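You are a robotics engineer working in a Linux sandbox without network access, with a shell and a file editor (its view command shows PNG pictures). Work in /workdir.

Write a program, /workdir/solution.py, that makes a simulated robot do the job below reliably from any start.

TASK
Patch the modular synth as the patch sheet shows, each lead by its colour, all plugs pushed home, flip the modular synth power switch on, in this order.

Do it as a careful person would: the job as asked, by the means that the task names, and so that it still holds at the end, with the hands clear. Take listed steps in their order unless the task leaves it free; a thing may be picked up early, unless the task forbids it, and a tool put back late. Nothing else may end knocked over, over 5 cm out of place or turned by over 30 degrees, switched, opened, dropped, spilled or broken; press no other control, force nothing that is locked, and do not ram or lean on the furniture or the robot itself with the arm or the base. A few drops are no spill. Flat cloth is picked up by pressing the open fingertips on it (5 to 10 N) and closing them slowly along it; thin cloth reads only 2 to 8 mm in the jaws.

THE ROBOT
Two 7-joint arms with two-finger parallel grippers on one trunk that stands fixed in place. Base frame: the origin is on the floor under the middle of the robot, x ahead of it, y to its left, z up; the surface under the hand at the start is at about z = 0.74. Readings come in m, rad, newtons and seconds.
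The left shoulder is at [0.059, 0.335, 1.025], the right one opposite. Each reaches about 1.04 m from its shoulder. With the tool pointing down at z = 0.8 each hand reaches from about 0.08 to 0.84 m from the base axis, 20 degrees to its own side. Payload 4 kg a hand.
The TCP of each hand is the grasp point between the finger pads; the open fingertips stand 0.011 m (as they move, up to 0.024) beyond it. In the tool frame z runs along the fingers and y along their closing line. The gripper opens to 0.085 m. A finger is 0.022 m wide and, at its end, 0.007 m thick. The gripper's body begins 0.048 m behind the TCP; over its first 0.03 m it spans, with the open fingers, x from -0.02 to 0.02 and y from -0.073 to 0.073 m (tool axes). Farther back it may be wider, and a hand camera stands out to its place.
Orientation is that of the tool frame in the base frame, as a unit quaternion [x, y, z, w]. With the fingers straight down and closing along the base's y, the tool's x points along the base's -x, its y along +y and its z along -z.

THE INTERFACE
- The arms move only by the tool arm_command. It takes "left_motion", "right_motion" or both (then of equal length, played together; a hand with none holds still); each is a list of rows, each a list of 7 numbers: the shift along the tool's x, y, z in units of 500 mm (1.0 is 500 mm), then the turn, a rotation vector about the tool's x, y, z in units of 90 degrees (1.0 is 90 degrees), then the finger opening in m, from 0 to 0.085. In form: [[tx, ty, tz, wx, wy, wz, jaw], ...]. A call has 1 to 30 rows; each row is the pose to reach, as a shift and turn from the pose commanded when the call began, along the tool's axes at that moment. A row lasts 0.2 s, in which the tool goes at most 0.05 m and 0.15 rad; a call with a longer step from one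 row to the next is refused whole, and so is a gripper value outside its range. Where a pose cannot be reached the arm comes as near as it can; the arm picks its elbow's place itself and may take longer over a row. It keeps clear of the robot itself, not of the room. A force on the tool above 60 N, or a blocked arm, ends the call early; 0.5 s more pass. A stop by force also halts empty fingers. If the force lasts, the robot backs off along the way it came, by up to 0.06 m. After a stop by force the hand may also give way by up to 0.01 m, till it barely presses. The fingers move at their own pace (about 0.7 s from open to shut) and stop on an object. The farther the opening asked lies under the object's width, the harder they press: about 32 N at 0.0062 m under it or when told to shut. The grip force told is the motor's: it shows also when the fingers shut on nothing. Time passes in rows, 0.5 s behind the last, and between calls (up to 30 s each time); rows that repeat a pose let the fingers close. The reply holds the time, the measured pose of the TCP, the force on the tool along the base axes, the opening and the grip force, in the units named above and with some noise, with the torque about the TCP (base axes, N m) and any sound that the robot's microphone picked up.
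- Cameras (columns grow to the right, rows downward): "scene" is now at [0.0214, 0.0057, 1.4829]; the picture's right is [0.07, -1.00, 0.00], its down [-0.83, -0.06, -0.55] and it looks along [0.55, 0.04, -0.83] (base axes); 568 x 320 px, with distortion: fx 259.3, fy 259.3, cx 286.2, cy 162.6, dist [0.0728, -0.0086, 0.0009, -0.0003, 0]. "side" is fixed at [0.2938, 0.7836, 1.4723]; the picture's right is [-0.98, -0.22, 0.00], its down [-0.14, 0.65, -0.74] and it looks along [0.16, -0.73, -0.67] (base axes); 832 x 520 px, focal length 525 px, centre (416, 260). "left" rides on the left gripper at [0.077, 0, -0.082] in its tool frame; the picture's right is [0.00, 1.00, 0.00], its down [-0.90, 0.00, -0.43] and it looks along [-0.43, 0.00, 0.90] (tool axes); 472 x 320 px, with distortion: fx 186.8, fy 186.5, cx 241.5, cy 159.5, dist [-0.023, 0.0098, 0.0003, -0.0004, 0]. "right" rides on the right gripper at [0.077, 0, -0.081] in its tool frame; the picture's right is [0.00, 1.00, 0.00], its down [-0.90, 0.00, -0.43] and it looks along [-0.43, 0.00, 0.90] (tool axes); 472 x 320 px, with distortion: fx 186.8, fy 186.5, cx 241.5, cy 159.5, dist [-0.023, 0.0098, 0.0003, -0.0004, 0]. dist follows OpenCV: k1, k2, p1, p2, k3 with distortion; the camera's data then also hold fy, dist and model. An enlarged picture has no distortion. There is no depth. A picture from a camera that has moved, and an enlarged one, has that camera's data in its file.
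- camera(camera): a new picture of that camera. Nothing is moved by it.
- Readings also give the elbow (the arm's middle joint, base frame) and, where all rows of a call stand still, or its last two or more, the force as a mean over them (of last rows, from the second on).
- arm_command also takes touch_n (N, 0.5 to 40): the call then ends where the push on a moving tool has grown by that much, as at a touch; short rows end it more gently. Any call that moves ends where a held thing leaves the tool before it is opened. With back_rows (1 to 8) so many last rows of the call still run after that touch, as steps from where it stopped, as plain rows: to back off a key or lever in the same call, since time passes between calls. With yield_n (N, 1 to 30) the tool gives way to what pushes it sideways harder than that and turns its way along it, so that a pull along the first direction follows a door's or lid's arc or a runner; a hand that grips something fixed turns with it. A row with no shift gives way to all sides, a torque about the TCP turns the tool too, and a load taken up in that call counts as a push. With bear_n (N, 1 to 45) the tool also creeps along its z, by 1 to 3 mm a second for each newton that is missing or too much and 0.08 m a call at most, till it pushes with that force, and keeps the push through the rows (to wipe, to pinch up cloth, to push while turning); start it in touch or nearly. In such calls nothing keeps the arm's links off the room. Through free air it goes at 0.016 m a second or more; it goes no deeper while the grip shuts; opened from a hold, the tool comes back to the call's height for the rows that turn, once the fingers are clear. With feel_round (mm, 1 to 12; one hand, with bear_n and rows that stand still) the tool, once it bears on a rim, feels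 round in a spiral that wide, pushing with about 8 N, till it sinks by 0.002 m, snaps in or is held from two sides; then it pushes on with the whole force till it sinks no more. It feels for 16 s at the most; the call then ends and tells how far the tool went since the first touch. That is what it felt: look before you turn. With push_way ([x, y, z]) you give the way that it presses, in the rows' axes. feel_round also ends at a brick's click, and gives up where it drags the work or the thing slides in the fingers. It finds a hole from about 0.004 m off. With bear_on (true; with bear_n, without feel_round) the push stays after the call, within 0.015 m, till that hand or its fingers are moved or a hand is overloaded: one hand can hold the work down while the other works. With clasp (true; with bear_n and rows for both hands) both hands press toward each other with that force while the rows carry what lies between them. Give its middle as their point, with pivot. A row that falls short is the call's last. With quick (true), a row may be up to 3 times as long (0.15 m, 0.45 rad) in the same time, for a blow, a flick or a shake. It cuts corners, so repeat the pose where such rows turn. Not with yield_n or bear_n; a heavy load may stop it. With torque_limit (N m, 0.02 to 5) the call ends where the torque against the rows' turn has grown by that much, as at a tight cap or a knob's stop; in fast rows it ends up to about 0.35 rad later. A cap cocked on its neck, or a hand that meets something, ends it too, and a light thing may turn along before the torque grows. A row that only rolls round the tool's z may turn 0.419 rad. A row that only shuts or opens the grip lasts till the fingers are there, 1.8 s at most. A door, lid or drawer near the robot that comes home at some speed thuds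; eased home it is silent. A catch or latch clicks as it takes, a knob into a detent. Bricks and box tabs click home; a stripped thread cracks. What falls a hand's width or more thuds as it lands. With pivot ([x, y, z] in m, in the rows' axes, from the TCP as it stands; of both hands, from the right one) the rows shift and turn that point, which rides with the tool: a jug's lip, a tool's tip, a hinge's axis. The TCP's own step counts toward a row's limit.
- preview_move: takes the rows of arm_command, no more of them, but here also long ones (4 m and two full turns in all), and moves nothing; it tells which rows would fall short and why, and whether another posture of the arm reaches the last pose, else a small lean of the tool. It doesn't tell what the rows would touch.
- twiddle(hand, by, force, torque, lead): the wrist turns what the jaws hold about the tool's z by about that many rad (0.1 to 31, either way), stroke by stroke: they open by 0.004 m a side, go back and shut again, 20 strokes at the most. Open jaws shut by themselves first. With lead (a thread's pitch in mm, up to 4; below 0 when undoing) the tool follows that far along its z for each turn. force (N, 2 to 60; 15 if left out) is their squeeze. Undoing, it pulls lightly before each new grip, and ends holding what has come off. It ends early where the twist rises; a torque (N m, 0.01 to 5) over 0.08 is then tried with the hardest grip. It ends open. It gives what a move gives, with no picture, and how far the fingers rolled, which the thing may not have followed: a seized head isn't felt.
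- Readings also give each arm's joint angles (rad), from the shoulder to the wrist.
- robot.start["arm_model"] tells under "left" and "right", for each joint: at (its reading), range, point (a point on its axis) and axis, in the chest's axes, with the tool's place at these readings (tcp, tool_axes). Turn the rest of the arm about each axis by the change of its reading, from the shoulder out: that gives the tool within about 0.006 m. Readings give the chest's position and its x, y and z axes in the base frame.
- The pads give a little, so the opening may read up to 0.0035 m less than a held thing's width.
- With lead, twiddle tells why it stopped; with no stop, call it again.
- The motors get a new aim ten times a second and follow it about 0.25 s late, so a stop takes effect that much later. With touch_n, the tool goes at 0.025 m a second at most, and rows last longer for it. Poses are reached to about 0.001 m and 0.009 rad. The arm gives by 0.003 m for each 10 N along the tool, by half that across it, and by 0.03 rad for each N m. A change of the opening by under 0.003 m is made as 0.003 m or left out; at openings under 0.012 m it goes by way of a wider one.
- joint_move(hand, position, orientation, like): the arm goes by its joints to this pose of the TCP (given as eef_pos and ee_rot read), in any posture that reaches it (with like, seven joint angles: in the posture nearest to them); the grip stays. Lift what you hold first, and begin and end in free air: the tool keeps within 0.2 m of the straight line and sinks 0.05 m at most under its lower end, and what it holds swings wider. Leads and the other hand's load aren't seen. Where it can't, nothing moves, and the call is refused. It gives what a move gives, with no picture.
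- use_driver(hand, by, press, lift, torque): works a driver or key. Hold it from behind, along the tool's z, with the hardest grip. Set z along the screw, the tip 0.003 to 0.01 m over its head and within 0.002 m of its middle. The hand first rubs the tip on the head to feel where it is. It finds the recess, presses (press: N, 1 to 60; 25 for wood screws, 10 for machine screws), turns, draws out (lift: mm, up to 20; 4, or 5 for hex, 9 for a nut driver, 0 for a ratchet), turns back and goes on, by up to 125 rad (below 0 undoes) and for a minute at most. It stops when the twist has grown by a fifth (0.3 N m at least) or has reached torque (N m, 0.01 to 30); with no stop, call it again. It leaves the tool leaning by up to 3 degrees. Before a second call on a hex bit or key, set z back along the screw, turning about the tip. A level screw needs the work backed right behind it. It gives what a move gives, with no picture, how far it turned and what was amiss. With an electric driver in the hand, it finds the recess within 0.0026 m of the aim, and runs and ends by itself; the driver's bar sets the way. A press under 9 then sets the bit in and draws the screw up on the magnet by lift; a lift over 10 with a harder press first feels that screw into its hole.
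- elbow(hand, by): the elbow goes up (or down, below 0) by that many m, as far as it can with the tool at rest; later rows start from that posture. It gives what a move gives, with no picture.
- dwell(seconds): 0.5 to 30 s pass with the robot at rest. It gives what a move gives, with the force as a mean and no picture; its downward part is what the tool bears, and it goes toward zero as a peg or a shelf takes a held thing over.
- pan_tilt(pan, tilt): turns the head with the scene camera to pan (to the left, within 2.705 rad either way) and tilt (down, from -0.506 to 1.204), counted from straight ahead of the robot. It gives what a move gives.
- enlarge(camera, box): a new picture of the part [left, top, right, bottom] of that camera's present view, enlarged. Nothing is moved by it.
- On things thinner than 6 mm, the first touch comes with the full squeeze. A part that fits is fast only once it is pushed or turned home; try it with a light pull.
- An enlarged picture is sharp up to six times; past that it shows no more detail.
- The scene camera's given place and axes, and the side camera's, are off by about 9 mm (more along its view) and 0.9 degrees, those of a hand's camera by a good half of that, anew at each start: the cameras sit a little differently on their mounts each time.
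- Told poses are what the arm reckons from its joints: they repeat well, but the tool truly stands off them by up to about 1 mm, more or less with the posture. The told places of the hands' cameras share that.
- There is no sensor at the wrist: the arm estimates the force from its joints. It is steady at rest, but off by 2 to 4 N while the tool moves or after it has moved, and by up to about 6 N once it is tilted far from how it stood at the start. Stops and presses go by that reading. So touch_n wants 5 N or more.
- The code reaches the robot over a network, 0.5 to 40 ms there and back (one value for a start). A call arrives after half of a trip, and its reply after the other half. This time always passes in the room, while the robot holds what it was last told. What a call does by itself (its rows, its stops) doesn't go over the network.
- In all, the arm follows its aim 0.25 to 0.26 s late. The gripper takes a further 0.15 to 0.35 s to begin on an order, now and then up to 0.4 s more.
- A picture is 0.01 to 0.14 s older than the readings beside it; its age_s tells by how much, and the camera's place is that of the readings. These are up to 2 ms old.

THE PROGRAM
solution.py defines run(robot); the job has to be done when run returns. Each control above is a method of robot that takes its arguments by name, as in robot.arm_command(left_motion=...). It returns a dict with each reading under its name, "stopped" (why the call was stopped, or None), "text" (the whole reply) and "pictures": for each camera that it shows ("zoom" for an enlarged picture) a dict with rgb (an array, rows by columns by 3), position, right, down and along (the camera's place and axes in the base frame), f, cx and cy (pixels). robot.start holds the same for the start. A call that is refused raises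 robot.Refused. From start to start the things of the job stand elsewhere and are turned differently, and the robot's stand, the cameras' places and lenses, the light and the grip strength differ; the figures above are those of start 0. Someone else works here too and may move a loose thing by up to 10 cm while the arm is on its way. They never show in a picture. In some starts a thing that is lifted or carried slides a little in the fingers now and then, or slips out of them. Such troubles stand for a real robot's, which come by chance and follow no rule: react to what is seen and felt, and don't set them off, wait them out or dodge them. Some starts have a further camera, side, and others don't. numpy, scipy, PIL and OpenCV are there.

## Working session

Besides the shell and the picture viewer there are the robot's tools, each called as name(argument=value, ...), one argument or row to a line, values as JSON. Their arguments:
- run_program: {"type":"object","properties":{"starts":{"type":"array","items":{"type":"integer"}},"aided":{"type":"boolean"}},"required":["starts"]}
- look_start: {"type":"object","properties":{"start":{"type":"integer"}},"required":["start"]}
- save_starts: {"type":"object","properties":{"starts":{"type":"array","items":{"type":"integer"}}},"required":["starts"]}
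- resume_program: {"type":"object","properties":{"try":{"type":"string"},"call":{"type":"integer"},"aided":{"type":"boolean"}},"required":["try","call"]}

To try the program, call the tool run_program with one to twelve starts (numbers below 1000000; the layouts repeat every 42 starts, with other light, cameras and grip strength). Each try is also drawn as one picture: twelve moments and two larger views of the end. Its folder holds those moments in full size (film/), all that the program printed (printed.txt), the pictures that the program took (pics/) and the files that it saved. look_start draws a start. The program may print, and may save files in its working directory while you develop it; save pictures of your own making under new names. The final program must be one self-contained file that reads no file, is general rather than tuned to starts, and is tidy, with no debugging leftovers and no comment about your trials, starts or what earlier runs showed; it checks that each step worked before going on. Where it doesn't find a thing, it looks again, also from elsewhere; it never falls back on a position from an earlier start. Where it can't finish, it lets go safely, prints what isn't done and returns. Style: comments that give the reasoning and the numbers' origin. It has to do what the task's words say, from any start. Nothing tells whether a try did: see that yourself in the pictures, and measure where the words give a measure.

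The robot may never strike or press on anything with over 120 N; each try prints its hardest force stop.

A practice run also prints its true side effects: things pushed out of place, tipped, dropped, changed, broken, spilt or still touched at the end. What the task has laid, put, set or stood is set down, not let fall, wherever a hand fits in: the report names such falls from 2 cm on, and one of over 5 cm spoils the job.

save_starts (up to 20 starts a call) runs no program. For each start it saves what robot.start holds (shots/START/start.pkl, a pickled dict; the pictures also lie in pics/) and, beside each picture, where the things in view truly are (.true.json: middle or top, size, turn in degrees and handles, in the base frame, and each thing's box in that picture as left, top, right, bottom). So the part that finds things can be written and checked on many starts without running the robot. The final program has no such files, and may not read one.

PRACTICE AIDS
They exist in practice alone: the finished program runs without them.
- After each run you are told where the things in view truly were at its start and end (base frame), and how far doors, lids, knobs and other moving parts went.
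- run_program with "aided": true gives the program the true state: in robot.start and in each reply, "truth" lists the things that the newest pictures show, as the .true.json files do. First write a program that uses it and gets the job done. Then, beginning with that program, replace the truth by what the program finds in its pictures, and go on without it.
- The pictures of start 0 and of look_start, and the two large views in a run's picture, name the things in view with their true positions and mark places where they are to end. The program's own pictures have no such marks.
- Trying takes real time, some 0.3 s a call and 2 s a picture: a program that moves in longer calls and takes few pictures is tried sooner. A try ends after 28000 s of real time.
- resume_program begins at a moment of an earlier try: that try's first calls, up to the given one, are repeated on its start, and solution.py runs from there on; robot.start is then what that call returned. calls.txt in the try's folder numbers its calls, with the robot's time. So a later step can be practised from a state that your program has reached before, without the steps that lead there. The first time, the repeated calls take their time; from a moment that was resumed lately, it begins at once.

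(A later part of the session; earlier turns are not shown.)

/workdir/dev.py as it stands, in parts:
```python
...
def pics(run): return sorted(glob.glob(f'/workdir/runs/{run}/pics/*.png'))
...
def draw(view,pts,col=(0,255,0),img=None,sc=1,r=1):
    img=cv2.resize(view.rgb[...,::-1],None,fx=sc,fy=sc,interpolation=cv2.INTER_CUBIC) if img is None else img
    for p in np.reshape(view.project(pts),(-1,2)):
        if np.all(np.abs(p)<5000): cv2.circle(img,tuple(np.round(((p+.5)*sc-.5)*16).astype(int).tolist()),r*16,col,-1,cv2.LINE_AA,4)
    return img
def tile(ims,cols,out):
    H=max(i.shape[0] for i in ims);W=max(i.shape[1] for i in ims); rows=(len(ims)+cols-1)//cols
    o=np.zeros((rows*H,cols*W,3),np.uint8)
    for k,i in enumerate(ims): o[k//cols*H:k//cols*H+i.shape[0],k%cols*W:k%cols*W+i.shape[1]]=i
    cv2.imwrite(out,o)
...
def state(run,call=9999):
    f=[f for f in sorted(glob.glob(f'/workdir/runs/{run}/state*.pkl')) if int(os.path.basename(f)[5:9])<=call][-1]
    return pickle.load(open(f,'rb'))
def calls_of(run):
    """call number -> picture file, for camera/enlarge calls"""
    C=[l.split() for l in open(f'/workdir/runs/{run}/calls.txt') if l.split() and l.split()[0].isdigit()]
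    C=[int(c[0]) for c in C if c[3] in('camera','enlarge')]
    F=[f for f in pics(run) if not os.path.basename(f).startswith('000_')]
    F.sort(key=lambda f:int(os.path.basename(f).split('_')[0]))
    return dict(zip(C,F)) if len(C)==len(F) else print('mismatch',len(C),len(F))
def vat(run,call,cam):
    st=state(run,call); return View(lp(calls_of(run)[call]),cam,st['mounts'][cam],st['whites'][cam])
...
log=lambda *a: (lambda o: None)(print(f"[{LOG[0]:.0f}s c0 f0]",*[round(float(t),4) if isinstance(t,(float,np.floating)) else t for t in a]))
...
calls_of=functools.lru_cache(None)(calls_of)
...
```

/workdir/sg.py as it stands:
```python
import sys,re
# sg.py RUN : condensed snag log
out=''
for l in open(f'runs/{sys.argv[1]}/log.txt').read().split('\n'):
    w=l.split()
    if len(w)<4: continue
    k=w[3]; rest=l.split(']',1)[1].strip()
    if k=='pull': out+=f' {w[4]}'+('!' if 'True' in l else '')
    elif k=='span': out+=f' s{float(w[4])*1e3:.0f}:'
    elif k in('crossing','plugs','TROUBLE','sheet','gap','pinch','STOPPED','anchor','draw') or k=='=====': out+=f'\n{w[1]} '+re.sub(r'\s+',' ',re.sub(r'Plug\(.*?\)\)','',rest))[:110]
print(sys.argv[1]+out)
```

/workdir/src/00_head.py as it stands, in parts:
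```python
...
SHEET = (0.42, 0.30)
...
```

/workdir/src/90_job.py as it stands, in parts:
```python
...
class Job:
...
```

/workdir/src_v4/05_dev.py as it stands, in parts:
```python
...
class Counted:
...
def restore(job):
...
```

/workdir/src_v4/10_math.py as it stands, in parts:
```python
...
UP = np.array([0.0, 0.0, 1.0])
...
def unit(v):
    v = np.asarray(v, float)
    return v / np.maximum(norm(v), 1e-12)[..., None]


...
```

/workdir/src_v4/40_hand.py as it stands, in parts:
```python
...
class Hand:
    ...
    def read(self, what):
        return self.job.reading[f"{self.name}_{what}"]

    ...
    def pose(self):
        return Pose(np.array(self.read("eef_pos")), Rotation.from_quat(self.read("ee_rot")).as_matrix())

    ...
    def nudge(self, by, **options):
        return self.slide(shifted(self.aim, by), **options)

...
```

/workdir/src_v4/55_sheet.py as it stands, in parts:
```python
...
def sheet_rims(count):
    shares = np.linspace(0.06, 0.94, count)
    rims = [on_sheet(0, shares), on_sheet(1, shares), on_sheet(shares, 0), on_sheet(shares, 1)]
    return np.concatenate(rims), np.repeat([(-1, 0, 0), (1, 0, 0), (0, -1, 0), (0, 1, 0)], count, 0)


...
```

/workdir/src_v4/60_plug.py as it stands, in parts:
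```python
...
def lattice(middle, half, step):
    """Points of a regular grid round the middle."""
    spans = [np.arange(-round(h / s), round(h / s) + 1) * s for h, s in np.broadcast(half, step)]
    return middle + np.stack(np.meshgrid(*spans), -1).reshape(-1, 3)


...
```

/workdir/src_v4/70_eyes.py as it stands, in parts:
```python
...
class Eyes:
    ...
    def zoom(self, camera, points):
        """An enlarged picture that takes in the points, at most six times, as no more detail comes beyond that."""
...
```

```bash
cd /workdir && cat src/78_sight.py; for s in 3 8 19 38; do python sg.py 040_start$s; done; ls runs/040_start8 runs/040_start8/film
```

```text
# ---------------------------------------------------------------- seeing one lead

class Sight:
    """Finds the plugs of one colour: lying, dangling, in the fingers and in a jack."""

    def __init__(self, job, colour):
        self.job, self.eyes, self.room, self.colour = job, job.eyes, job.room, colour

    def lying(self, view, near, half, axes, count=1):
        """Finds at the height of near and with the slope of the axes, which is what lets one camera do."""
        def on_its_level(plug):
            return [(plug.at(-BODY / 2)[2] - near[2]) / 0.0003, (plug.axis[2] - axes[0, 2]) / 0.02]

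        return find_plugs([view], self.colour, lattice(near, (*half, 0), 0.0025), axes, on_its_level, count, strict=True)

    def in_space(self, views, near, half, step, axes, **how):
        """Finds anywhere in a box on which two of the views agree."""
        found = find_plugs(views, self.colour, lattice(near, half, step), axes, **how) if len(views) > 1 else []
        for find in found:  #DEV
            log("in_air", find.score, find.plug.foot, find.plug.axis, find.agree)  #DEV
            shot(views, find.plug)  #DEV
        return [find for find in found if find.score > 0.36 and sorted(find.agree)[-2] >= 14]

    def crowding(self, view, plug):
        """The share of the table beside the plug, where the fingers come down, that other leads take up."""
        beside = np.r_[-20:-7:2, 8:21:2][:, None] * 0.001 * np.cross(plug.axis, UP)
        spots = plug.at(np.linspace(-BODY, 0, 12)[:, None, None]) + beside
        return sum(view.sample(spots, view.masks[colour]).mean() for colour in COLOURS if colour != self.colour)

    def on_table(self, camera, places):
        """Plugs flat on the table round these places (u, v), as (score, crowding, plug). A clear view gives
        a plug over 0.6; cables, wooden blocks and the sheet's drawing come to 0.5."""
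        found = []
        for u, v in places:
            near = self.room.panel.place([u, v, PLUG_RADIUS - PANEL_HEIGHT])
            view = self.eyes.zoom(camera, lattice(near, (0.12, 0.2, 0), 0.04))
            found += [(score, self.crowding(view, plug), plug) for score, plug, agree in self.lying(view, near, (0.17, 0.24), flat_axes(), 3)
                      if score > 0.57 and agree[0] >= 20 and not self.eyes.behind_arm(view, plug.foot)]     # the gripper has bluish glints
        return found

    def over_synth(self):
        """Plugs that have come down on the synth or on other leads, from the head and both parked hands."""
        found = []
        for u in (-0.17, 0.05, 0.27):
            near, half = self.room.panel.place([u, 0.02, 0.025]), (0.19, 0.125, 0.085)
            views = self.eyes.zooms(lattice(near, (0.15, 0.1, 0.05), 0.05))
            found += [(score, 0, plug) for score, plug, _ in self.in_space(views, near, half, 0.004, axes_round(UP, 180), count=3, strict=True)
                      if score > 0.5]
        return found

    def find_loose(self):
        """The lead's plugs as (crowding, plug). After a trouble it may lie anywhere, so it is sought more widely."""
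        for hand in self.job.hands.values():
            self.job.park(hand)
        self.job.survey.follow_synth()
        self.job.survey.follow_sheet()
        found = self.on_table("scene", itertools.product((-0.28, 0.05, 0.38), (-0.13, 0.15)))
        if self.job.troubles or not found:
            # The head takes a raised plug for one further off on the table.
            head = self.eyes.lens("scene")
            raised = [item for item in self.over_synth() if item[2].at(-BODY / 2)[2] > self.room.table + 0.009]
            found = raised + [item for item in found if all(norm(head.project(item[2].foot) - head.project(plug.foot)) > 6
                                                            for _, _, plug in raised)]
        for hand in self.job.hands.values():
            if not found:
                u = 0.05 - 0.3 * hand.side
                target = self.room.panel.place([u, 0.02, -PANEL_HEIGHT])
                hand.fly_to([self.eyes.facing(hand, target, attitude(0, np.radians(tilt)), 0.45) for tilt in (-10, 5, -25)])
                found = self.on_table(hand.name, [(u, -0.13), (u, 0.15)])
        plugs = []
        for _, crowding, plug in sorted(found, key=lambda item: -item[0]):
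            if all(norm(plug.at(-BODY / 2) - other.at(-BODY / 2)) > 0.05 for _, other in plugs):
                plugs.append((crowding, plug))
        log("loose", [(round(float(s), 2), round(float(c), 2), p.foot) for s, c, p in found])
        if not plugs:
            raise Trouble("the lead is not to be seen")
        return plugs[:2]

    def look_again(self, hand, plug):
        """The lying plug, as the hand's own camera sees it."""
        axes = turns(UP, np.radians(np.arange(-15, 16, 5))) @ plug.axis
        found = self.lying(self.eyes.zoom(hand.name, plug.surroundings(0.05)), plug.at(-BODY / 2), (0.025, 0.025), axes)
        log("lying", [(float(s), p.foot - plug.foot, p.axis, a) for s, p, a in found])
        if not found or found[0].score < 0.45:
            raise Trouble("the plug is not where it was")
        return found[0].plug

    def dangling(self, cameras, near, half, step):
        """The hanging plug, if it is in that box. The cable's curl may hold it level."""
        box = lattice(near, np.add(half, 0.03), 0.01)
        views = [self.eyes.zoom(camera, box) for camera in cameras if self.eyes.lens(camera).shows(near, 10)]
        found = self.in_space(views, near, half, step, axes_round(-UP, 110))
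        return found[0].plug if found else None

    def settled(self, cameras, plug):
        """The dangling plug, once two looks find it in the same place."""
        near, plug = plug.at(-BODY / 2), None
        for _ in range(6):
            before, plug = plug, self.dangling(cameras, near, (0.03,) * 3, 0.003)
            if plug and before and norm(plug.foot - before.foot) < 0.0025:
                return plug
            self.job.call("dwell", seconds=0.6 if plug and not before else 2.0)
        raise Trouble("the dangling plug is not to be seen at rest")

    def in_hand(self, hand, cameras, mounts):
        """Measure the held plug, which lies in the plane between the pads, but may have slid or turned in it.
        Tells whether it was plain to see."""
        hand.check_hold()
        pose, was = hand.pose, hand.held
        around = was.to_room(pose).surroundings(0.03)
        views = [self.eyes.zoom(camera, around) for camera in cameras if self.eyes.lens(camera).shows(around.mean(0), 10)]
        for view in views:
            view.remount(mounts[view.camera])
            aside = (view.p - pose.p) @ pose.R[:, 1]
            if abs(aside) > 0.015:      # the nearer finger hides part of it; 2 mm are added for the arm's error
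                finger = itertools.product((-0.013, 0.013), np.sign(aside) * np.array([PLUG_RADIUS, 0.013]), (-0.04, 0.027))
                view.hide(pose.p + np.array(list(finger)) @ pose.R.T)

        def between_pads(plug):
            # What the views cannot tell (one camera alone sees no depth) stays as it was.
            grip = plug.to_tool(pose)
            return [grip.at(-BODY / 2)[1] / 0.0015, grip.axis[1] / 0.02, *(grip.foot - was.foot) / 0.005, *(grip.axis - was.axis) / 0.15]

        middles = lattice(np.array([0, 0, 0.022]), (0.02, 0.002, 0.02), (0.002, 0.001, 0.002))
        axes = flat_axes(5)[:, [0, 2, 1]]
        found = find_plugs(views, self.colour, pose.p + middles @ pose.R.T, axes[axes @ was.axis > 0.4] @ pose.R.T,
                           between_pads, like=was.to_room(pose))
        for score, plug, agree in found:  #DEV
            grip = plug.to_tool(pose)  #DEV
            log("in_hand", hand.name, score, grip.foot * 1e3, np.degrees(np.arctan2(grip.axis[0], grip.axis[2])), grip.axis[1], agree, hand.gap)  #DEV
            shot(views, plug)  #DEV
        plain = bool(found) and found[0].score > 0.37 and max(found[0].agree) >= 16
        if plain:
            hand.held = found[0].plug.to_tool(pose)
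        return plain

    def check_grip(self, hand):
        return self.in_hand(hand, (hand.name, "scene"), self.eyes.mounts)

    def standing(self, views, jack):
        """How high this lead's plug stands in the jack, as each view has it that shows it plainly."""
        mouth = self.room.panel.jack(jack)
        middles = lattice(mouth + (BODY / 2 + 0.005) * UP, (0.001, 0.001, 0.007), 0.001)

        def upright(plug):
            return [*(plug.foot - mouth)[:2] / 0.0007, *plug.axis[:2] / 0.02]

        found = [find for view in views for find in find_plugs([view], self.colour, middles, -UP[None], upright, like=Plug(mouth, -UP))]
        log("standing", jack, [(round(float(s), 2), a[0], round(float(p.foot[2] - mouth[2]) * 1e3, 1)) for s, p, a in found])
        return [plug.foot[2] - mouth[2] for score, plug, agree in found if score > 0.45 and agree[0] >= 20]
040_start3
c42 sheet [-0.0035 0.005 0.0039] -0.0025
c43 crossing ['pink'] 0.0361
c45 plugs pink 0.0782 0.227
c45 anchor 20.494 [ 0.2769 -0.1032 -0.9553] 0 0.022 [ 0.6537 0.4936 -0.5736] 0
c45 draw 15.3895 [ 0.2768 -0.1034 -0.9553] 0 0.022 [ 0.6715 -0.4793 -0.5651] [-0.3284 0.4912 -0.8068]
c56 gap 0.0099 29.7
c69 gap 0.0117 30.3 s32: 1.6 s48: 1.5
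c85 STOPPED stopped in row 5 (right hand): the held thing left the tool; the commanded pose is now the measured on s66: -1.2
c89 TROUBLE the plug slipped from the right hand
c106 sheet [ 27.2525 -21.7931 -0.0715] 3.1333
c107 crossing ['pink'] 0.002
c111 TROUBLE a plug of the lead under the stand is not to be seen
c122 sheet [-0.0045 -0.0486 -0.0074] 0.0182
c123 crossing ['pink'] 0.002
c127 TROUBLE a plug of the lead under the stand is not to be seen
c138 sheet [-0.0018 -0.0039 0.0006] -0.0003
c139 crossing ['pink'] 0.002
040_start8
c42 sheet [ 0.0103 -0.0191 -0.0007] 0.0081
c43 crossing ['red', 'pink'] 0.0181
c46 plugs pink 0.192 0.1116
c46 anchor 7.8248 [ 0. 0. -1.] 0 0.022 [ 0.5097 0.2631 -0.8192] 0
c46 draw 3.0096 [-0. -0.0002 -1. ] -0.3 0.0286 [ 0.3419 -0.2484 -0.9063] [-0.8091 0.5877 -0. ]
c56 gap 0.0111 28.8
c68 gap 0.0111 28.8 s170: -0.1 s181: 0.1 s194: 0.6 s206: 0.8 s217: 1.6 s229: 0.5 s241: 1.8 s253: 1.6 s265: 2.1 s275: 3.2 s283: 4.3 s290: 5.9!
c117 sheet [ 3.6565 25.2297 0.009 ] 16.1562
c118 crossing ['pink'] 0.0036
c120 plugs pink 0.1172 0.1233
c120 TROUBLE the lead under the stand cannot be reached
c127 sheet [-0.2741 -0.0111 -0.0094] -0.0031
c128 crossing ['pink'] 0.0036
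c130 plugs pink 0.1171 0.1232
c130 TROUBLE the lead under the stand cannot be reached
c137 sheet [-0.0057 0.0014 0.0051] 0.0014
c138 crossing ['pink'] 0.0036
040_start19
c36 TROUBLE the cameras could not be calibrated
c66 TROUBLE the cameras could not be calibrated
c102 sheet [ 0.0089 0.0016 -0.0022] 0.0063
c103 crossing ['red', 'pink'] 0.04
c106 plugs pink 0.2422 0.0631
c106 anchor 4.5002 [-0.0003 -0.0007 -1. ] 0 0.022 [ 0.6479 0.2833 -0.7071] 2
c106 draw 0.2457 [ 0.0003 0.0005 -1. ] 0 0.022 [-0.1951 0.4268 -0.8831] [-0.7697 0.6384 0. ]
c116 gap 0.0112 32.1
c124 pinch 0.0032 [0.6 1.9 2.2] [-0.1545 -0.8519 -0.5003] 5.1 11.4 17.2 19.8 24.3 26.0 28.2
c134 TROUBLE the cable does not come through under the stand
c150 sheet [ -3.7922 -11.5965 0.0214] 1.5916
c151 crossing ['red', 'pink'] 0.0301
c154 plugs pink 0.2164 0.0871
c154 anchor 4.402 [ 0. 0.0001 -1. ] 0 0.022 [ 0.5189 0.2443 -0.8192] 2
c154 draw 0.8464 [-0. -0. -1.] 0 0.022 [-0. 0. -1.] [-0.7871 0.6168 0. ]
c163 gap 0.0115 31.7
c170 pinch 0.0032 [ 0.5 -1.4 -1.5] [-0.1322 -0.8562 -0.4995] 5.1 9.3 15.1 19.8 23.3 24.3!
c191 gap 0.0112 31.9 s176: -0.2 s188: 0.7 s200: -0.9 s213: 0.3 s224: 1.3 s236: 0.9 s248: -0.4 s260: 0.6 s271: 3.2 s281: 2.4 s288: 7.3!
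c240 sheet [-12.9434 37.4431 -0.1266] 8.3921
c241 crossing ['pink'] 0.0122
c245 TROUBLE a plug of the lead under the stand is not to be seen
c257 sheet [-0.0078 -0.0032 0.0052] -0.0025
c258 crossing ['pink'] 0.0122
040_start38
c42 sheet [ 0.0039 -0.0053 -0.0009] 0.0
c43 crossing ['purple', 'pink'] 0.049
c46 plugs purple 0.0887 0.215
c46 anchor 13.0739 [ 0. 0.0003 -1. ] 0 0.022 [ 0.6771 0.4611 -0.5736] 0
c46 draw 5.837 [ 0. 0.0001 -1. ] 0 0.022 [ 0.4951 -0.4788 -0.725 ] [-0.6816 0.6591 -0.3178]
c57 gap 0.0115 40.5
c69 gap 0.0118 40.1 s26: 2.5 s37: 4.6 s54: 2.9 s68: 1.1 s79: 3.6 s91: 3.5 s105: 1.2 s118: -0.6 s130: 0.8 s146: 0.9 s160: -0.7 s171: 1.3 s180: 5.1 s187: 5.7 s194: 8.4 s202: 9.1 s224: 4.1 s244: -1.3 s253: 2.0 s262: 5.0 s269: 6.6 s275: 8.6 s283: 10.7 s294: 12.6!
c135 sheet [16.7 45.6901 0.1151] 37.8789
c136 crossing ['purple', 'pink'] 0.0092
c139 plugs pink 0.136 0.1676
c139 TROUBLE the lead under the stand cannot be reached
c146 sheet [-0.0057 -0.0051 0.0025] -0.0027
c147 crossing ['purple', 'pink'] 0.0092
c150 plugs pink 0.1361 0.1675
c150 TROUBLE the lead under the stand cannot be reached
c157 sheet [-0.0037 0.0039 0.0004] 0.0005
c158 crossing ['purple', 'pink'] 0.0092
runs/040_start8:
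calls.txt
film
film.png
log.txt
pics
printed.txt
solution.py
state0038_prepared.pkl
state0077_held.pkl

runs/040_start8/film:
00_0s.png
01_19s.png
02_28s.png
03_54s.png
04_72s.png
05_87s.png
06_104s.png
07_126s.png
08_150s.png
09_189s.png
10_202s.png
11_216s.png
```

```bash
cd /workdir && export OMP_NUM_THREADS=1 && cat > t57.py <<'E'
from dev import *
ims=[]
for run,cs in (('040_start8',None),('040_start19',None),('040_start38',None)):
    C=calls_of(run); L=open(f'runs/{run}/log.txt').read().split('\n')
    c=int([l for l in L if '] span' in l][0].split()[1][1:])
    Z=[max(k for k in C if k<c)]+[k for k in sorted(C) if k>c][:1]
    st=state(run,c); foot,axes=st['sheet']
    for k in Z:
        v=vat(run,k,'scene')
        loc,_=sheet_rims(60)
        im=draw(v,foot+loc@axes,(0,255,0),sc=1.4)
        ims.append(im); print(run,k,im.shape)
tile(ims,2,'v/a.png')
E
python t57.py
```

```text
040_start8 78 (447, 795, 3)
040_start8 92 (447, 795, 3)
040_start19 201 (447, 795, 3)
040_start19 214 (447, 795, 3)
040_start38 82 (447, 795, 3)
040_start38 108 (447, 795, 3)
```

View /workdir/v/a.png

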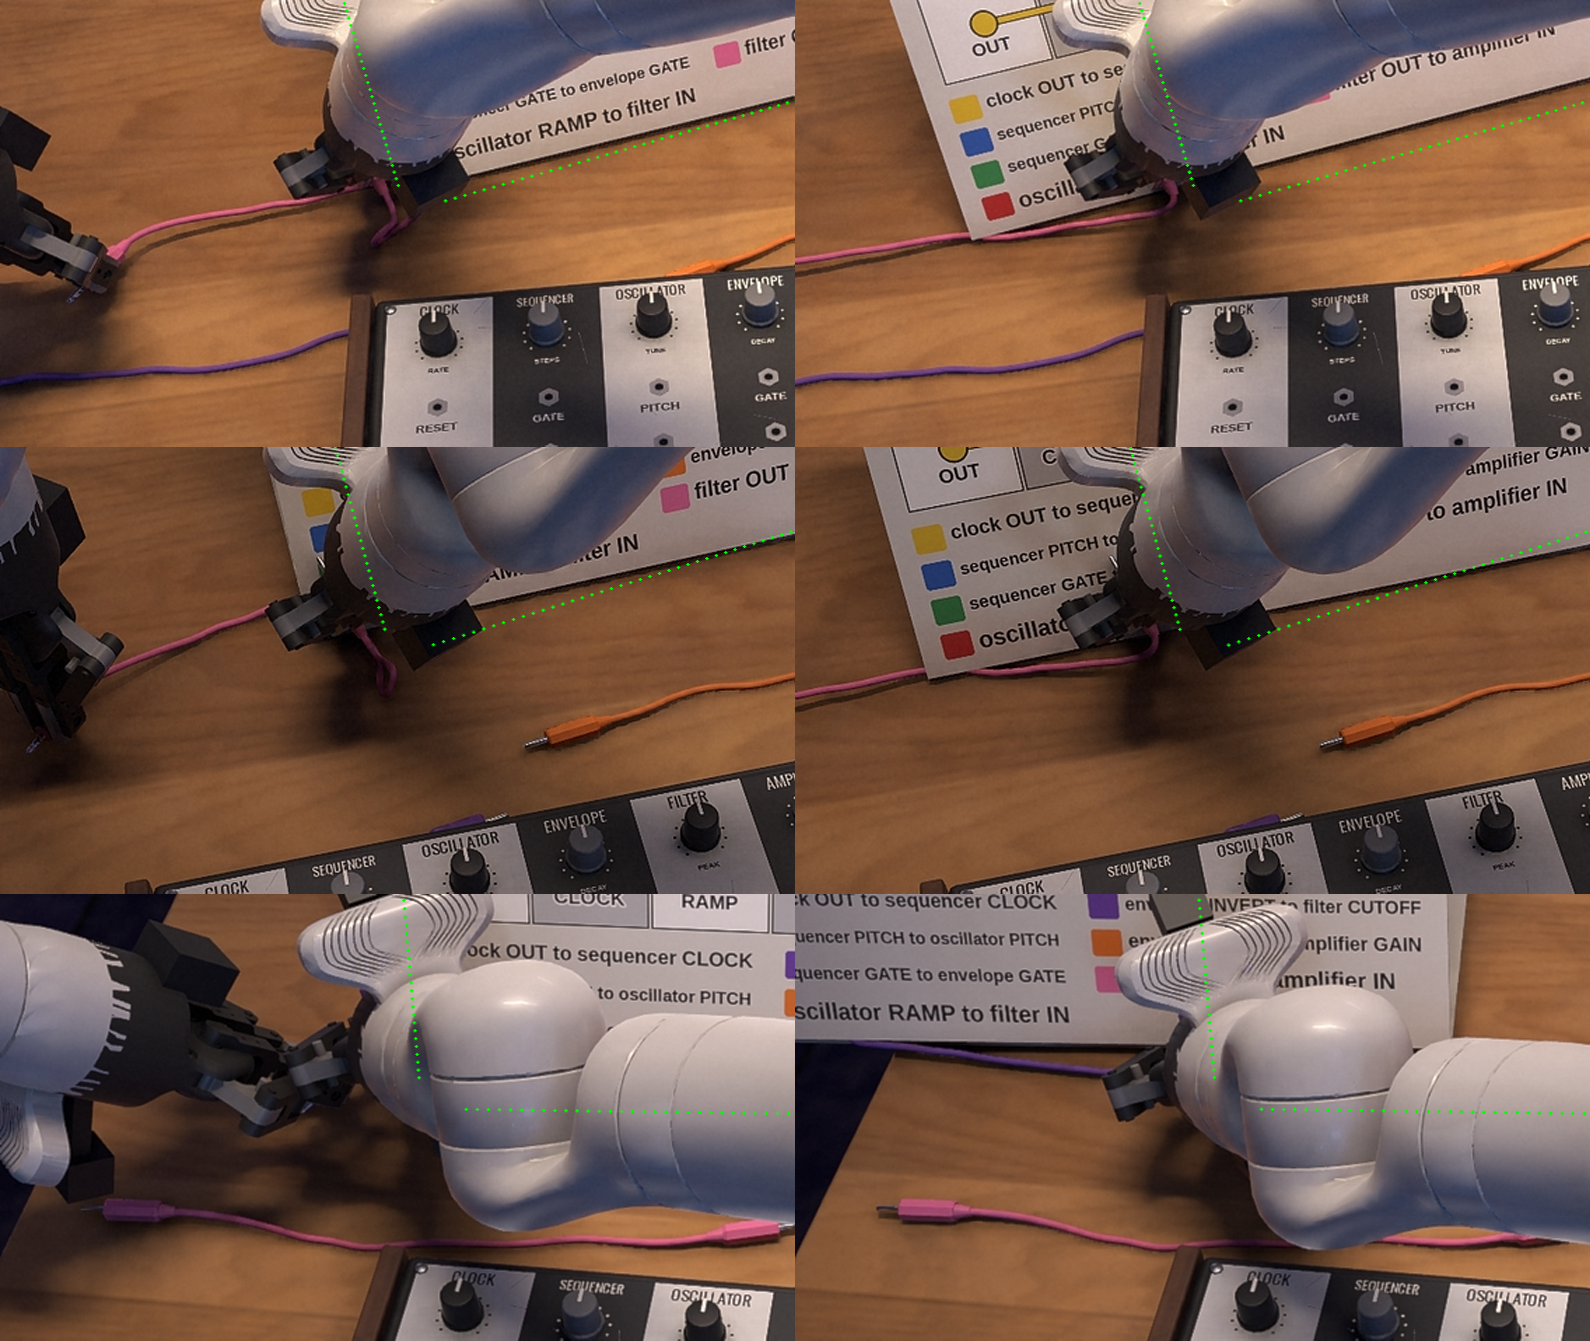

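```bash
cd /workdir && cat src_v4/85_snag.py; cat resume.sh build.sh n0.py; cat runs/040_start8/calls.txt | sed -n 66,95p | cut -c1-200
```

```text
# ---------------------------------------------------------------- a lead under the sheet's stand

class Snag:
    """The sheet's stand may be set down on a lead, which is then pinched between its board and its base plate with
    10 to 20 N of friction. The stand slides at 2 N and would be tipped over by lifting the lead, so one hand stops
    the board's edge while the other draws the lead along the seam and out at the corner."""

    def __init__(self, job):
        self.job, self.room = job, job.room
        self.hand = self.crossing = self.lead = None    # the hand is the one on the side where the lead comes out
        self.colours = self.find()

    def seam(self, hand):
        """The stand's corner on this hand's side, at a cable's height; the way out along the seam; the way to the front."""
        foot, axes = self.room.sheet
        out = -hand.side * axes[0]
        return foot + SHEET[0] / 2 * out - 0.003 * UP, out, unit(axes[2] * [1, 1, 0])

    def find(self):
        """The colours that go in under the board's front and come out behind its corner. A thin cable's blurred
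        edges pass for the neighbouring colour too; its plug will settle that."""
        for hand in self.job.hands.values():
            corner, out, front = self.seam(hand)
            behind = corner + np.linspace(0.012, 0.022, 6)[:, None, None] * out - np.arange(0.004, 0.07, 0.001)[:, None] * front
            before = corner + np.linspace(0.002, 0.007, 6)[:, None, None] * front - np.arange(0, 0.2, 0.001)[:, None] * out
            view = self.job.eyes.zoom("scene", np.concatenate([behind, before], 1).reshape(-1, 3))
            log("snag", {c: round(float(min(view.sample(spots, view.masks[c]).max(1).mean() for spots in (behind, before))), 2) for c in self.job.patch})
            colours = [colour for colour in self.job.patch
                       if all(view.sample(spots, view.masks[colour]).max(1).mean() > 0.6 for spots in (behind, before))]
            if colours:
                inside = np.max([view.sample(before, view.masks[colour]) for colour in colours], (0, 1))
                self.hand, self.crossing = hand, before[0, (inside > 0.8 * inside.max()).argmax()]
                log("crossing", colours, norm(self.crossing - corner))
                return colours
        return []

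    def outer_plug(self):
        """The plug behind the line of the seam; near the board it may show only to the hand's own camera."""
        hand, (corner, out, front) = self.hand, self.seam(self.hand)
        near = corner + 0.08 * out
        for camera in ("scene", hand.name):
            if camera != "scene":
                hand.fly_to([self.job.eyes.facing(hand, near, attitude(-hand.side * np.radians(turn), np.radians(tilt)), 0.3)
                             for turn in (20, 0, 40) for tilt in (45, 60, 30)])
            found = [(score, plug, colour) for colour in self.colours
                     for score, _, plug in Sight(self.job, colour).on_table(camera, [self.room.panel.local(near)[:2]])
                     if (plug.foot - corner) @ out > 0 > (plug.foot - corner) @ front]
            if found:
                return max(found, key=lambda item: item[0])[1:]
        raise Trouble("the plug of the lead under the stand is not to be seen")

    def stops(self, hand, stopper):
        """Options (cost, poses) for the stopper's shut fingers beside the edge on this hand's side, reaching 16 mm past it.
        Low down is best: there they stand near the line of the pull and the stand does not swing round."""
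        corner, out, front = self.seam(hand)
        options = []
        for up, turn, tilt in itertools.product((0.036, 0.06), (30, 15), (45, 55, 35, 65)):
            axes = attitude(np.arctan2(front[1], front[0]) + hand.side * np.radians(turn), -np.radians(tilt))
            pose = Pose(corner + up * self.room.sheet[1][1] + 0.018 * out - (fingertip(0) - 0.016) * axes[:, 2], axes)
            poses = [shifted(pose, 0.03 * UP - 0.09 * axes[:, 2]), shifted(pose, -0.05 * axes[:, 2]), pose]
            planned = stopper.plan(poses, alone_from=0, skip="sheet")
            if planned:
                options.append((60 * up + 0.3 * planned[0], poses))
        return options

    def pulls(self, hold, way, travel, stops):
        """Options (cost, poses, the stopper's poses) to swing the held plug into the way of the pull and draw it on."""
        hand, plug, grip = hold[:3]
        start = self.crossing + (norm(plug.at(-BODY) - self.crossing) - 0.005) * way + 0.014 * UP
        options = []
        for pitch, roll in itertools.product((0, 0.25, 0.5), (0, 0.3, 0.6)):
            axis = np.cos(pitch) * way - np.sin(pitch) * UP
            pose = pose_for(Plug(start + BODY * axis + 0.03 * pitch * UP, axis), grip, -np.cos(roll) * UP - np.sin(roll) * self.seam(hand)[2])
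            middles, radii = hand_outline(pose.p[None], pose.R[None], 2 * PLUG_RADIUS)
            for cost, poses in stops:
                room = apart(*hand_outline(poses[-1].p[None], poses[-1].R[None], 0), middles[0], radii)[0]
                if room > 0.012:
                    options.append((cost + 4 * pitch + 2 * roll + 200 * max(0, 0.025 - room), [pose, shifted(pose, travel * way)], poses))
        return sorted(options, key=lambda option: option[0])[:2 * len(stops)]

    def draw(self, hand, plug, edge, way, travel):
        """The hand takes the plug and pulls it along the way, while the other one stops the edge on that side."""
        stopper = hand.other
        stops = self.stops(edge, stopper)
        options = [(cost + more, come + [shifted(come[1], 0.012 * UP)] + poses, hold, stop)
                   for cost, come, hold in self.lead.holds(hand, plug, True, PICK_GRIPS + ((115, False), (115, True)))
                   for more, poses, stop in self.pulls(hold, way, travel, stops)]
        planned = hand.best_plan(options, alone_from=0)
        if not planned:
            raise Trouble("the lead under the stand cannot be reached")
        _, postures, (_, poses, hold, stop) = planned
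        log("draw", planned[0], *hold[2:], poses[3].p, poses[3].R[:, 2], stop[2].p, stop[2].R[:, 2])
        self.lead.take(postures[0], hold)
        hand.nudge(0.012 * UP)
        hand.slide(poses[3], step=0.01)
        planned = stopper.plan(stop, alone_from=1, skip="sheet")
        if not planned:
            raise Trouble("the stand cannot be held")
        stopper.fly(planned[1][0])
        stopper.grip(0)
        for pose in stop[1:]:
            stopper.slide(pose, step=0.015)
        checkpoint(self.job, "held")  #DEV
        unloaded, pulls = hand.force, []
        while len(pulls) * 0.012 < travel:
            hand.nudge(0.012 * way, step=0.004, rest=2)
            pulls.append((unloaded - hand.force) @ way)
            log("pull", len(pulls), pulls[-1], hand.gap, stopper.force, (stopper.pose.p - stop[2].p) * 1e3)
            if pulls[-1] > 24 or len(pulls) > 4 and max(pulls[-4:]) < 4:
                break
        hand.nudge(-0.002 * max(pulls[-1], 0) * way)
        for pose in stop[1::-1]:
            stopper.slide(pose)
        self.job.withdraw(stopper)
        stopper.grip(JAW_NARROW)
        self.job.park(stopper)

    def set_down(self, hand, foot):
        plug = hand.held.to_room(hand.pose)
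        axis = unit(plug.axis * [1, 1, 0])
        options = []
        for roll in (0, 0.3, -0.3):
            pose = pose_for(Plug(np.r_[foot[:2], self.room.table + PLUG_RADIUS + 0.002], axis), hand.held, turns(axis, roll) @ -UP)
            options.append((abs(roll), [shifted(pose, 0.015 * UP), pose]))
        planned = hand.best_plan(options, 1, from_here=True)
        if planned:
            for pose in planned[2][1]:
                hand.slide(pose, step=0.015)
        self.lead.let_go(hand)
        self.job.withdraw(hand)
        self.job.park(hand)

    def free(self):
        hand = self.hand
        corner, out, front = self.seam(hand)
        outer, colour = self.outer_plug()
        self.lead = Lead(self.job, colour, self.job.patch[colour])
        log("outer", colour, outer)
        travel = CABLE + BODY - norm(outer.at(-BODY) - self.crossing)
        self.draw(hand, outer, hand, unit(out - 0.04 * front), travel)
        reach = min((hand.held.to_room(hand.pose).foot - corner) @ out, max((outer.foot - corner) @ out, 0.14))
        self.job.eyes.zoom("scene", lattice(corner, (0.1, 0.2, 0.02), 0.02))  #DEV
        self.set_down(hand, corner + reach * out + 0.02 * front)
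        self.job.eyes.zoom("scene", lattice(corner, (0.1, 0.2, 0.02), 0.02))  #DEV
#!/bin/sh
# resume.sh RUN CALL [extra.py]: builds solution.py with the state last saved at or before that call
cd /workdir; f=$(ls runs/$1/state*.pkl | awk -F'state' -v c=$2 'substr($2,1,4)+0<=c' | tail -1); c=$2; shift; shift
./build.sh "$@"; python -c "import zlib,base64,pickle;s=pickle.load(open('$f','rb'));s['call']=$c;print('STATE = '+repr(base64.b64encode(zlib.compress(pickle.dumps(s)))))" >> solution.py; echo $f
#!/bin/sh
# build.sh [extra files]: concatenates src/ (and extras) into solution.py
cd /workdir && cat src/[0-9]*.py "$@" > solution.py && python -m py_compile solution.py
N_LEADS = 0
66 115.4 s arm_command
67 116.2 s arm_command
68 117.7 s arm_command
69 118.6 s arm_command
70 120.9 s arm_command
71 123.8 s joint_move
72 125.8 s joint_move
73 127.1 s joint_move
74 129.0 s joint_move
75 130.0 s joint_move
76 131.1 s arm_command
77 132.9 s arm_command
78 132.9 s enlarge
79 134.6 s arm_command
80 136.3 s arm_command
81 138.1 s arm_command
82 139.8 s arm_command
83 141.5 s arm_command
84 143.3 s arm_command
85 145.0 s arm_command
86 146.7 s arm_command
87 148.5 s arm_command
88 150.2 s arm_command
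89 151.9 s arm_command
90 153.7 s arm_command
91 154.4 s arm_command
92 154.4 s enlarge
93 155.7 s arm_command
94 157.0 s arm_command
95 157.8 s arm_command
```

```bash
cd /workdir && export OMP_NUM_THREADS=1 && python - <<'E'
import cv2,numpy as np,glob
ims=[]
for s in (3,8,19,23,38,11):
    f=glob.glob(f'shots/{s}/pics/*side.png'); g=glob.glob(f'shots/{s}/pics/*scene.png')
    print(s,f,g)
    im=cv2.imread((f or g)[0]); ims.append(cv2.resize(im,(832,520)) if not f else im)
o=np.vstack([np.hstack(ims[i:i+2]) for i in (0,2,4)])
cv2.imwrite('v/a.png',o)
E
```

```text
3 ['shots/3/pics/000_side.png'] ['shots/3/pics/000_scene.png']
8 ['shots/8/pics/000_side.png'] ['shots/8/pics/000_scene.png']
19 ['shots/19/pics/000_side.png'] ['shots/19/pics/000_scene.png']
23 ['shots/23/pics/000_side.png'] ['shots/23/pics/000_scene.png']
38 ['shots/38/pics/000_side.png'] ['shots/38/pics/000_scene.png']
11 ['shots/11/pics/000_side.png'] ['shots/11/pics/000_scene.png']
```

View /workdir/v/a.png

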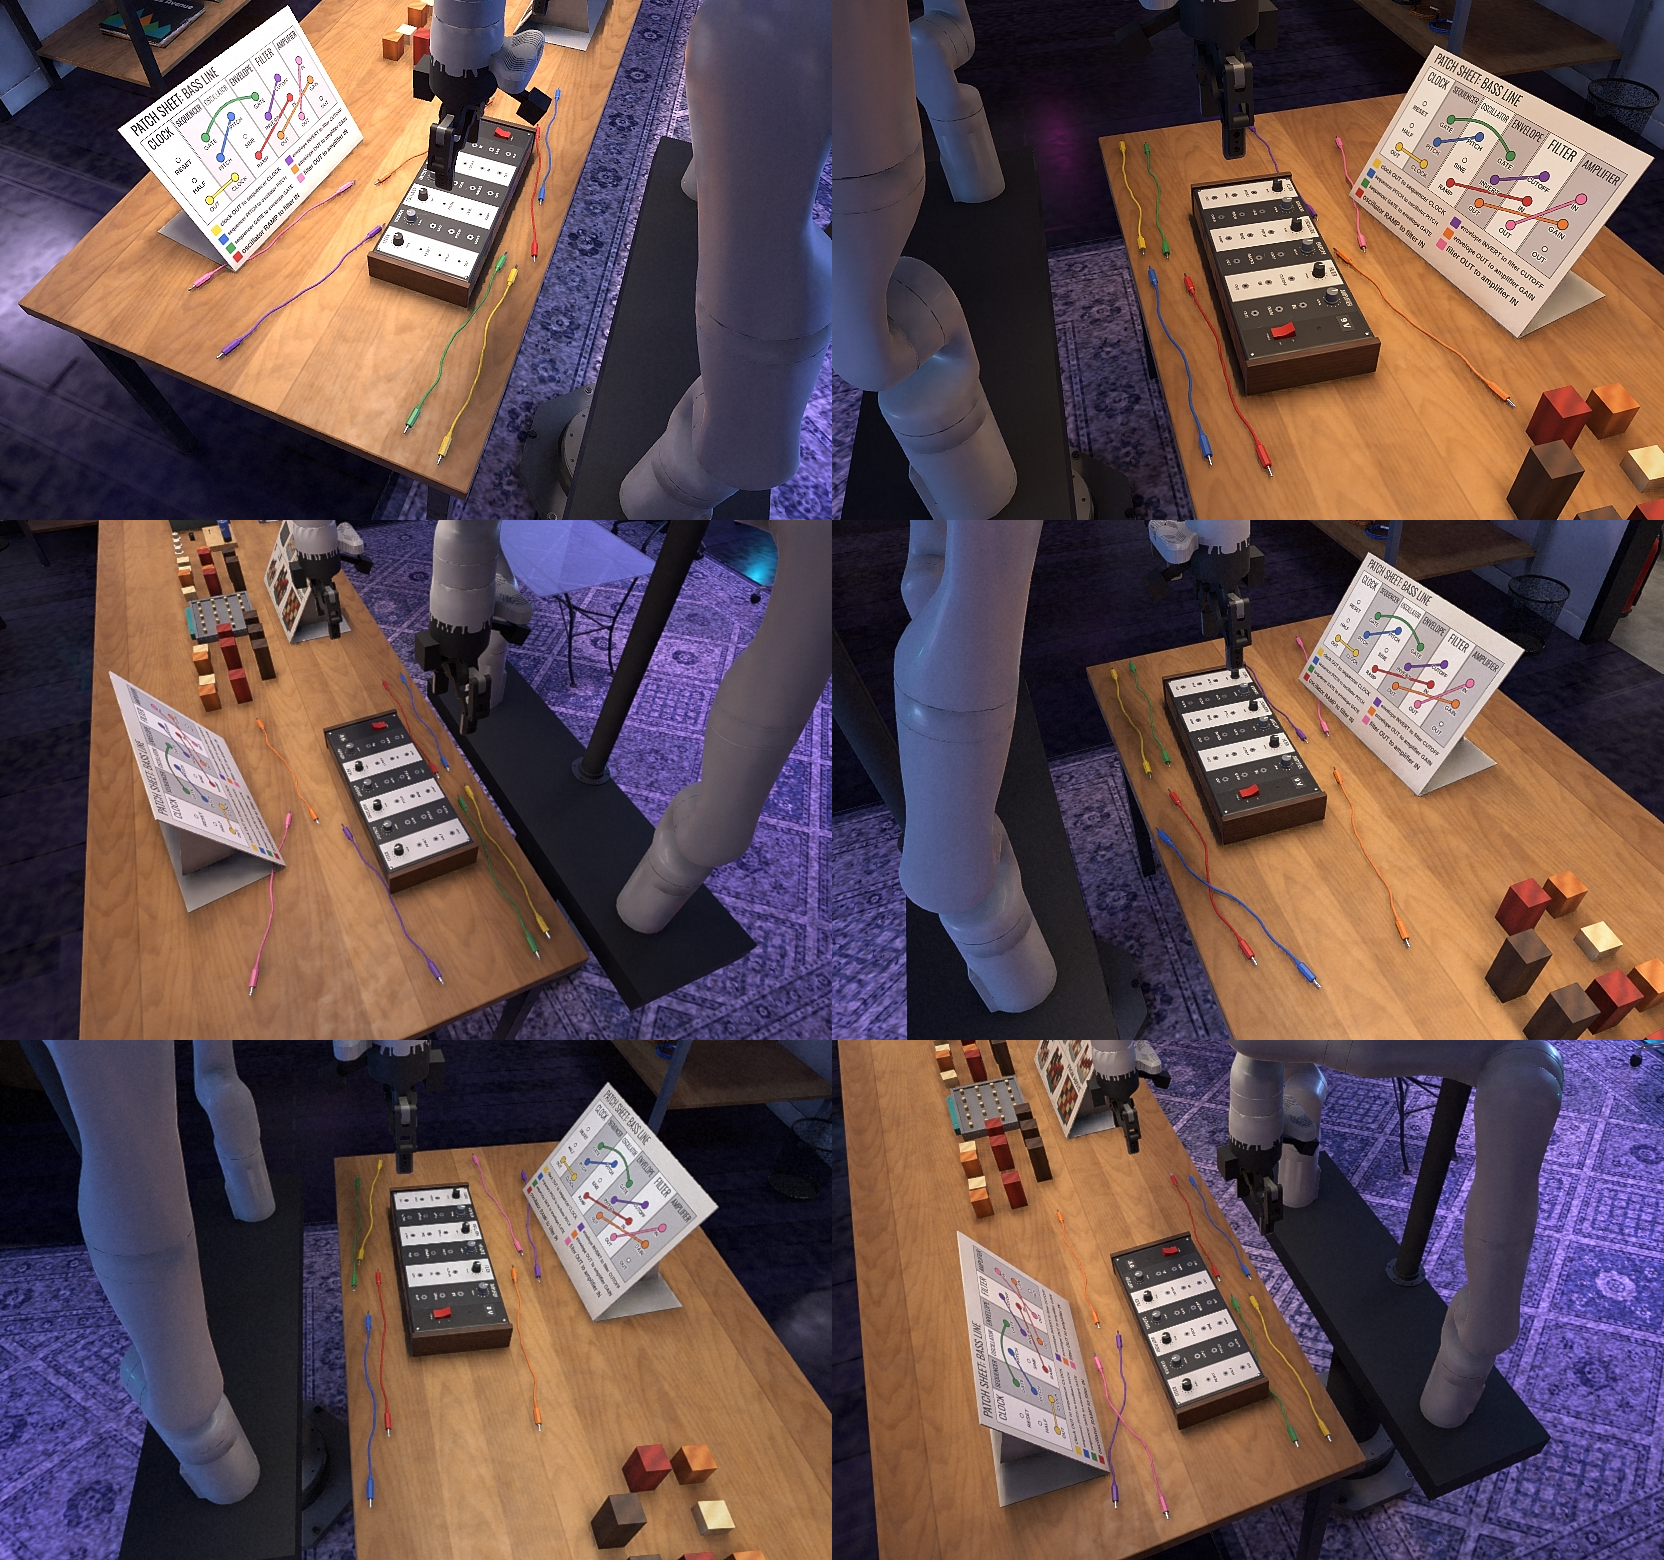

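```bash
cd /workdir
cat > x13.py <<'E'
def run(robot):
    robot = Counted(robot); job = Job(robot); restore(job)
    L, R = job.hands["left"], job.hands["right"]
    foot, axes = job.room.sheet
    out, front = -axes[0], unit(axes[2] * [1, 1, 0])
    corner = foot + SHEET[0] / 2 * out
    way = unit(out - 0.15 * front)
    def look():
        box = lattice(corner + 0.03 * UP, (0.04, 0.04, 0.04), 0.02)
        job.eyes.zoom("left", box); job.eyes.zoom("right", box); job.eyes.zoom("scene", lattice(corner, (0.1, 0.2, 0.02), 0.02))
        log("forces", L.force, R.force, (R.pose.p + 0.024 * R.pose.R[:, 2] - corner) @ axes.T)
    job.eyes.look("left"); job.eyes.look("right")
    look()
    for k in range(3):
        L.nudge(0.008 * way, step=0.004, rest=2)
        look()
E
./resume.sh 040_start8 77 x13.py
```

```text
runs/040_start8/state0077_held.pkl
```

resume_program(
  try="040_start8",
  call=77,
)

```text
start 8: the program ran to its end; ended at 137 s after 17 calls; force stops 0; side effects: ms pink a is still touched; ms pink b is still touched; picture: runs/041_start8/film.png
truly, at the start (base frame, m): yellow patch lead middle [0.335, 0.236, 0.743]; yellow plug middle [0.344, 0.409, 0.746], turned -8.0 degrees; yellow plug middle [0.326, 0.062, 0.746], turned -8.0 degrees; blue patch lead middle [0.331, -0.187, 0.743]; blue plug middle [0.329, -0.013, 0.746], turned -4.0 degrees; blue plug middle [0.333, -0.361, 0.746], turned -3.0 degrees; green patch lead middle [0.377, 0.213, 0.743]; green plug middle [0.391, 0.386, 0.746], turned -9.0 degrees; green plug middle [0.363, 0.039, 0.746], turned -8.0 degrees; red patch lead middle [0.389, -0.222, 0.743]; red plug middle [0.381, -0.048, 0.746], turned -1.0 degrees; red plug middle [0.398, -0.396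, 0.746], turned -1.0 degrees; purple patch lead middle [0.631, 0.24, 0.743]; purple plug middle [0.625, 0.414, 0.746], turned -1.0 degrees; purple plug middle [0.639, 0.066, 0.746], turned -2.0 degrees; orange patch lead middle [0.687, -0.224, 0.743]
truly, at the end (base frame, m): yellow patch lead middle [0.335, 0.236, 0.743]; yellow plug middle [0.344, 0.409, 0.746], turned -8.0 degrees; yellow plug middle [0.326, 0.062, 0.746], turned -8.0 degrees; blue patch lead middle [0.331, -0.187, 0.743]; blue plug middle [0.329, -0.013, 0.746], turned -4.0 degrees; blue plug middle [0.333, -0.361, 0.746], turned -3.0 degrees; green patch lead middle [0.377, 0.213, 0.743]; green plug middle [0.391, 0.386, 0.746], turned -9.0 degrees; green plug middle [0.363, 0.039, 0.746], turned -8.0 degrees; red patch lead middle [0.389, -0.222, 0.743]; red plug middle [0.381, -0.048, 0.746], turned -1.0 degrees; red plug middle [0.398, -0.396, 0.746], turned -1.0 degrees; purple patch lead middle [0.631, 0.24, 0.743]; purple plug middle [0.625, 0.414, 0.746], turned -1.0 degrees; purple plug middle [0.639, 0.066, 0.746], turned -2.0 degrees; orange patch lead middle [0.687, -0.224, 0.743]
```

```bash
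cd /workdir && export OMP_NUM_THREADS=1 && cat runs/041_start8/log.txt; python - <<'E'
from dev import *
F=[f for f in pics('041_start8') if 'zoom' in f]
print(len(F))
ims=[cv2.resize(cv2.imread(f),(560,360),interpolation=cv2.INTER_AREA) for f in F]
tile(ims[:3]+ims[3:6]+ims[-3:],3,'v/a.png')
E
```

```text
[133s c82 f0] forces [ 0.9  0.1 -0.5] [-1.   0.1  3.6] [-0.0141  0.0303 -0.0156]
[134s c86 f0] forces [ 0.8 -2.6  0.2] [-1.3  0.8  3. ] [-0.0154  0.0304 -0.0151]
[136s c90 f0] forces [ 0.4 -0.7 -0.2] [-1.5 -1.9  3.3] [-0.0145  0.0303 -0.0158]
[137s c94 f0] forces [-0.7 -0.7 -1.3] [-1.5 -2.   3.3] [-0.0146  0.0304 -0.0158]
12
```

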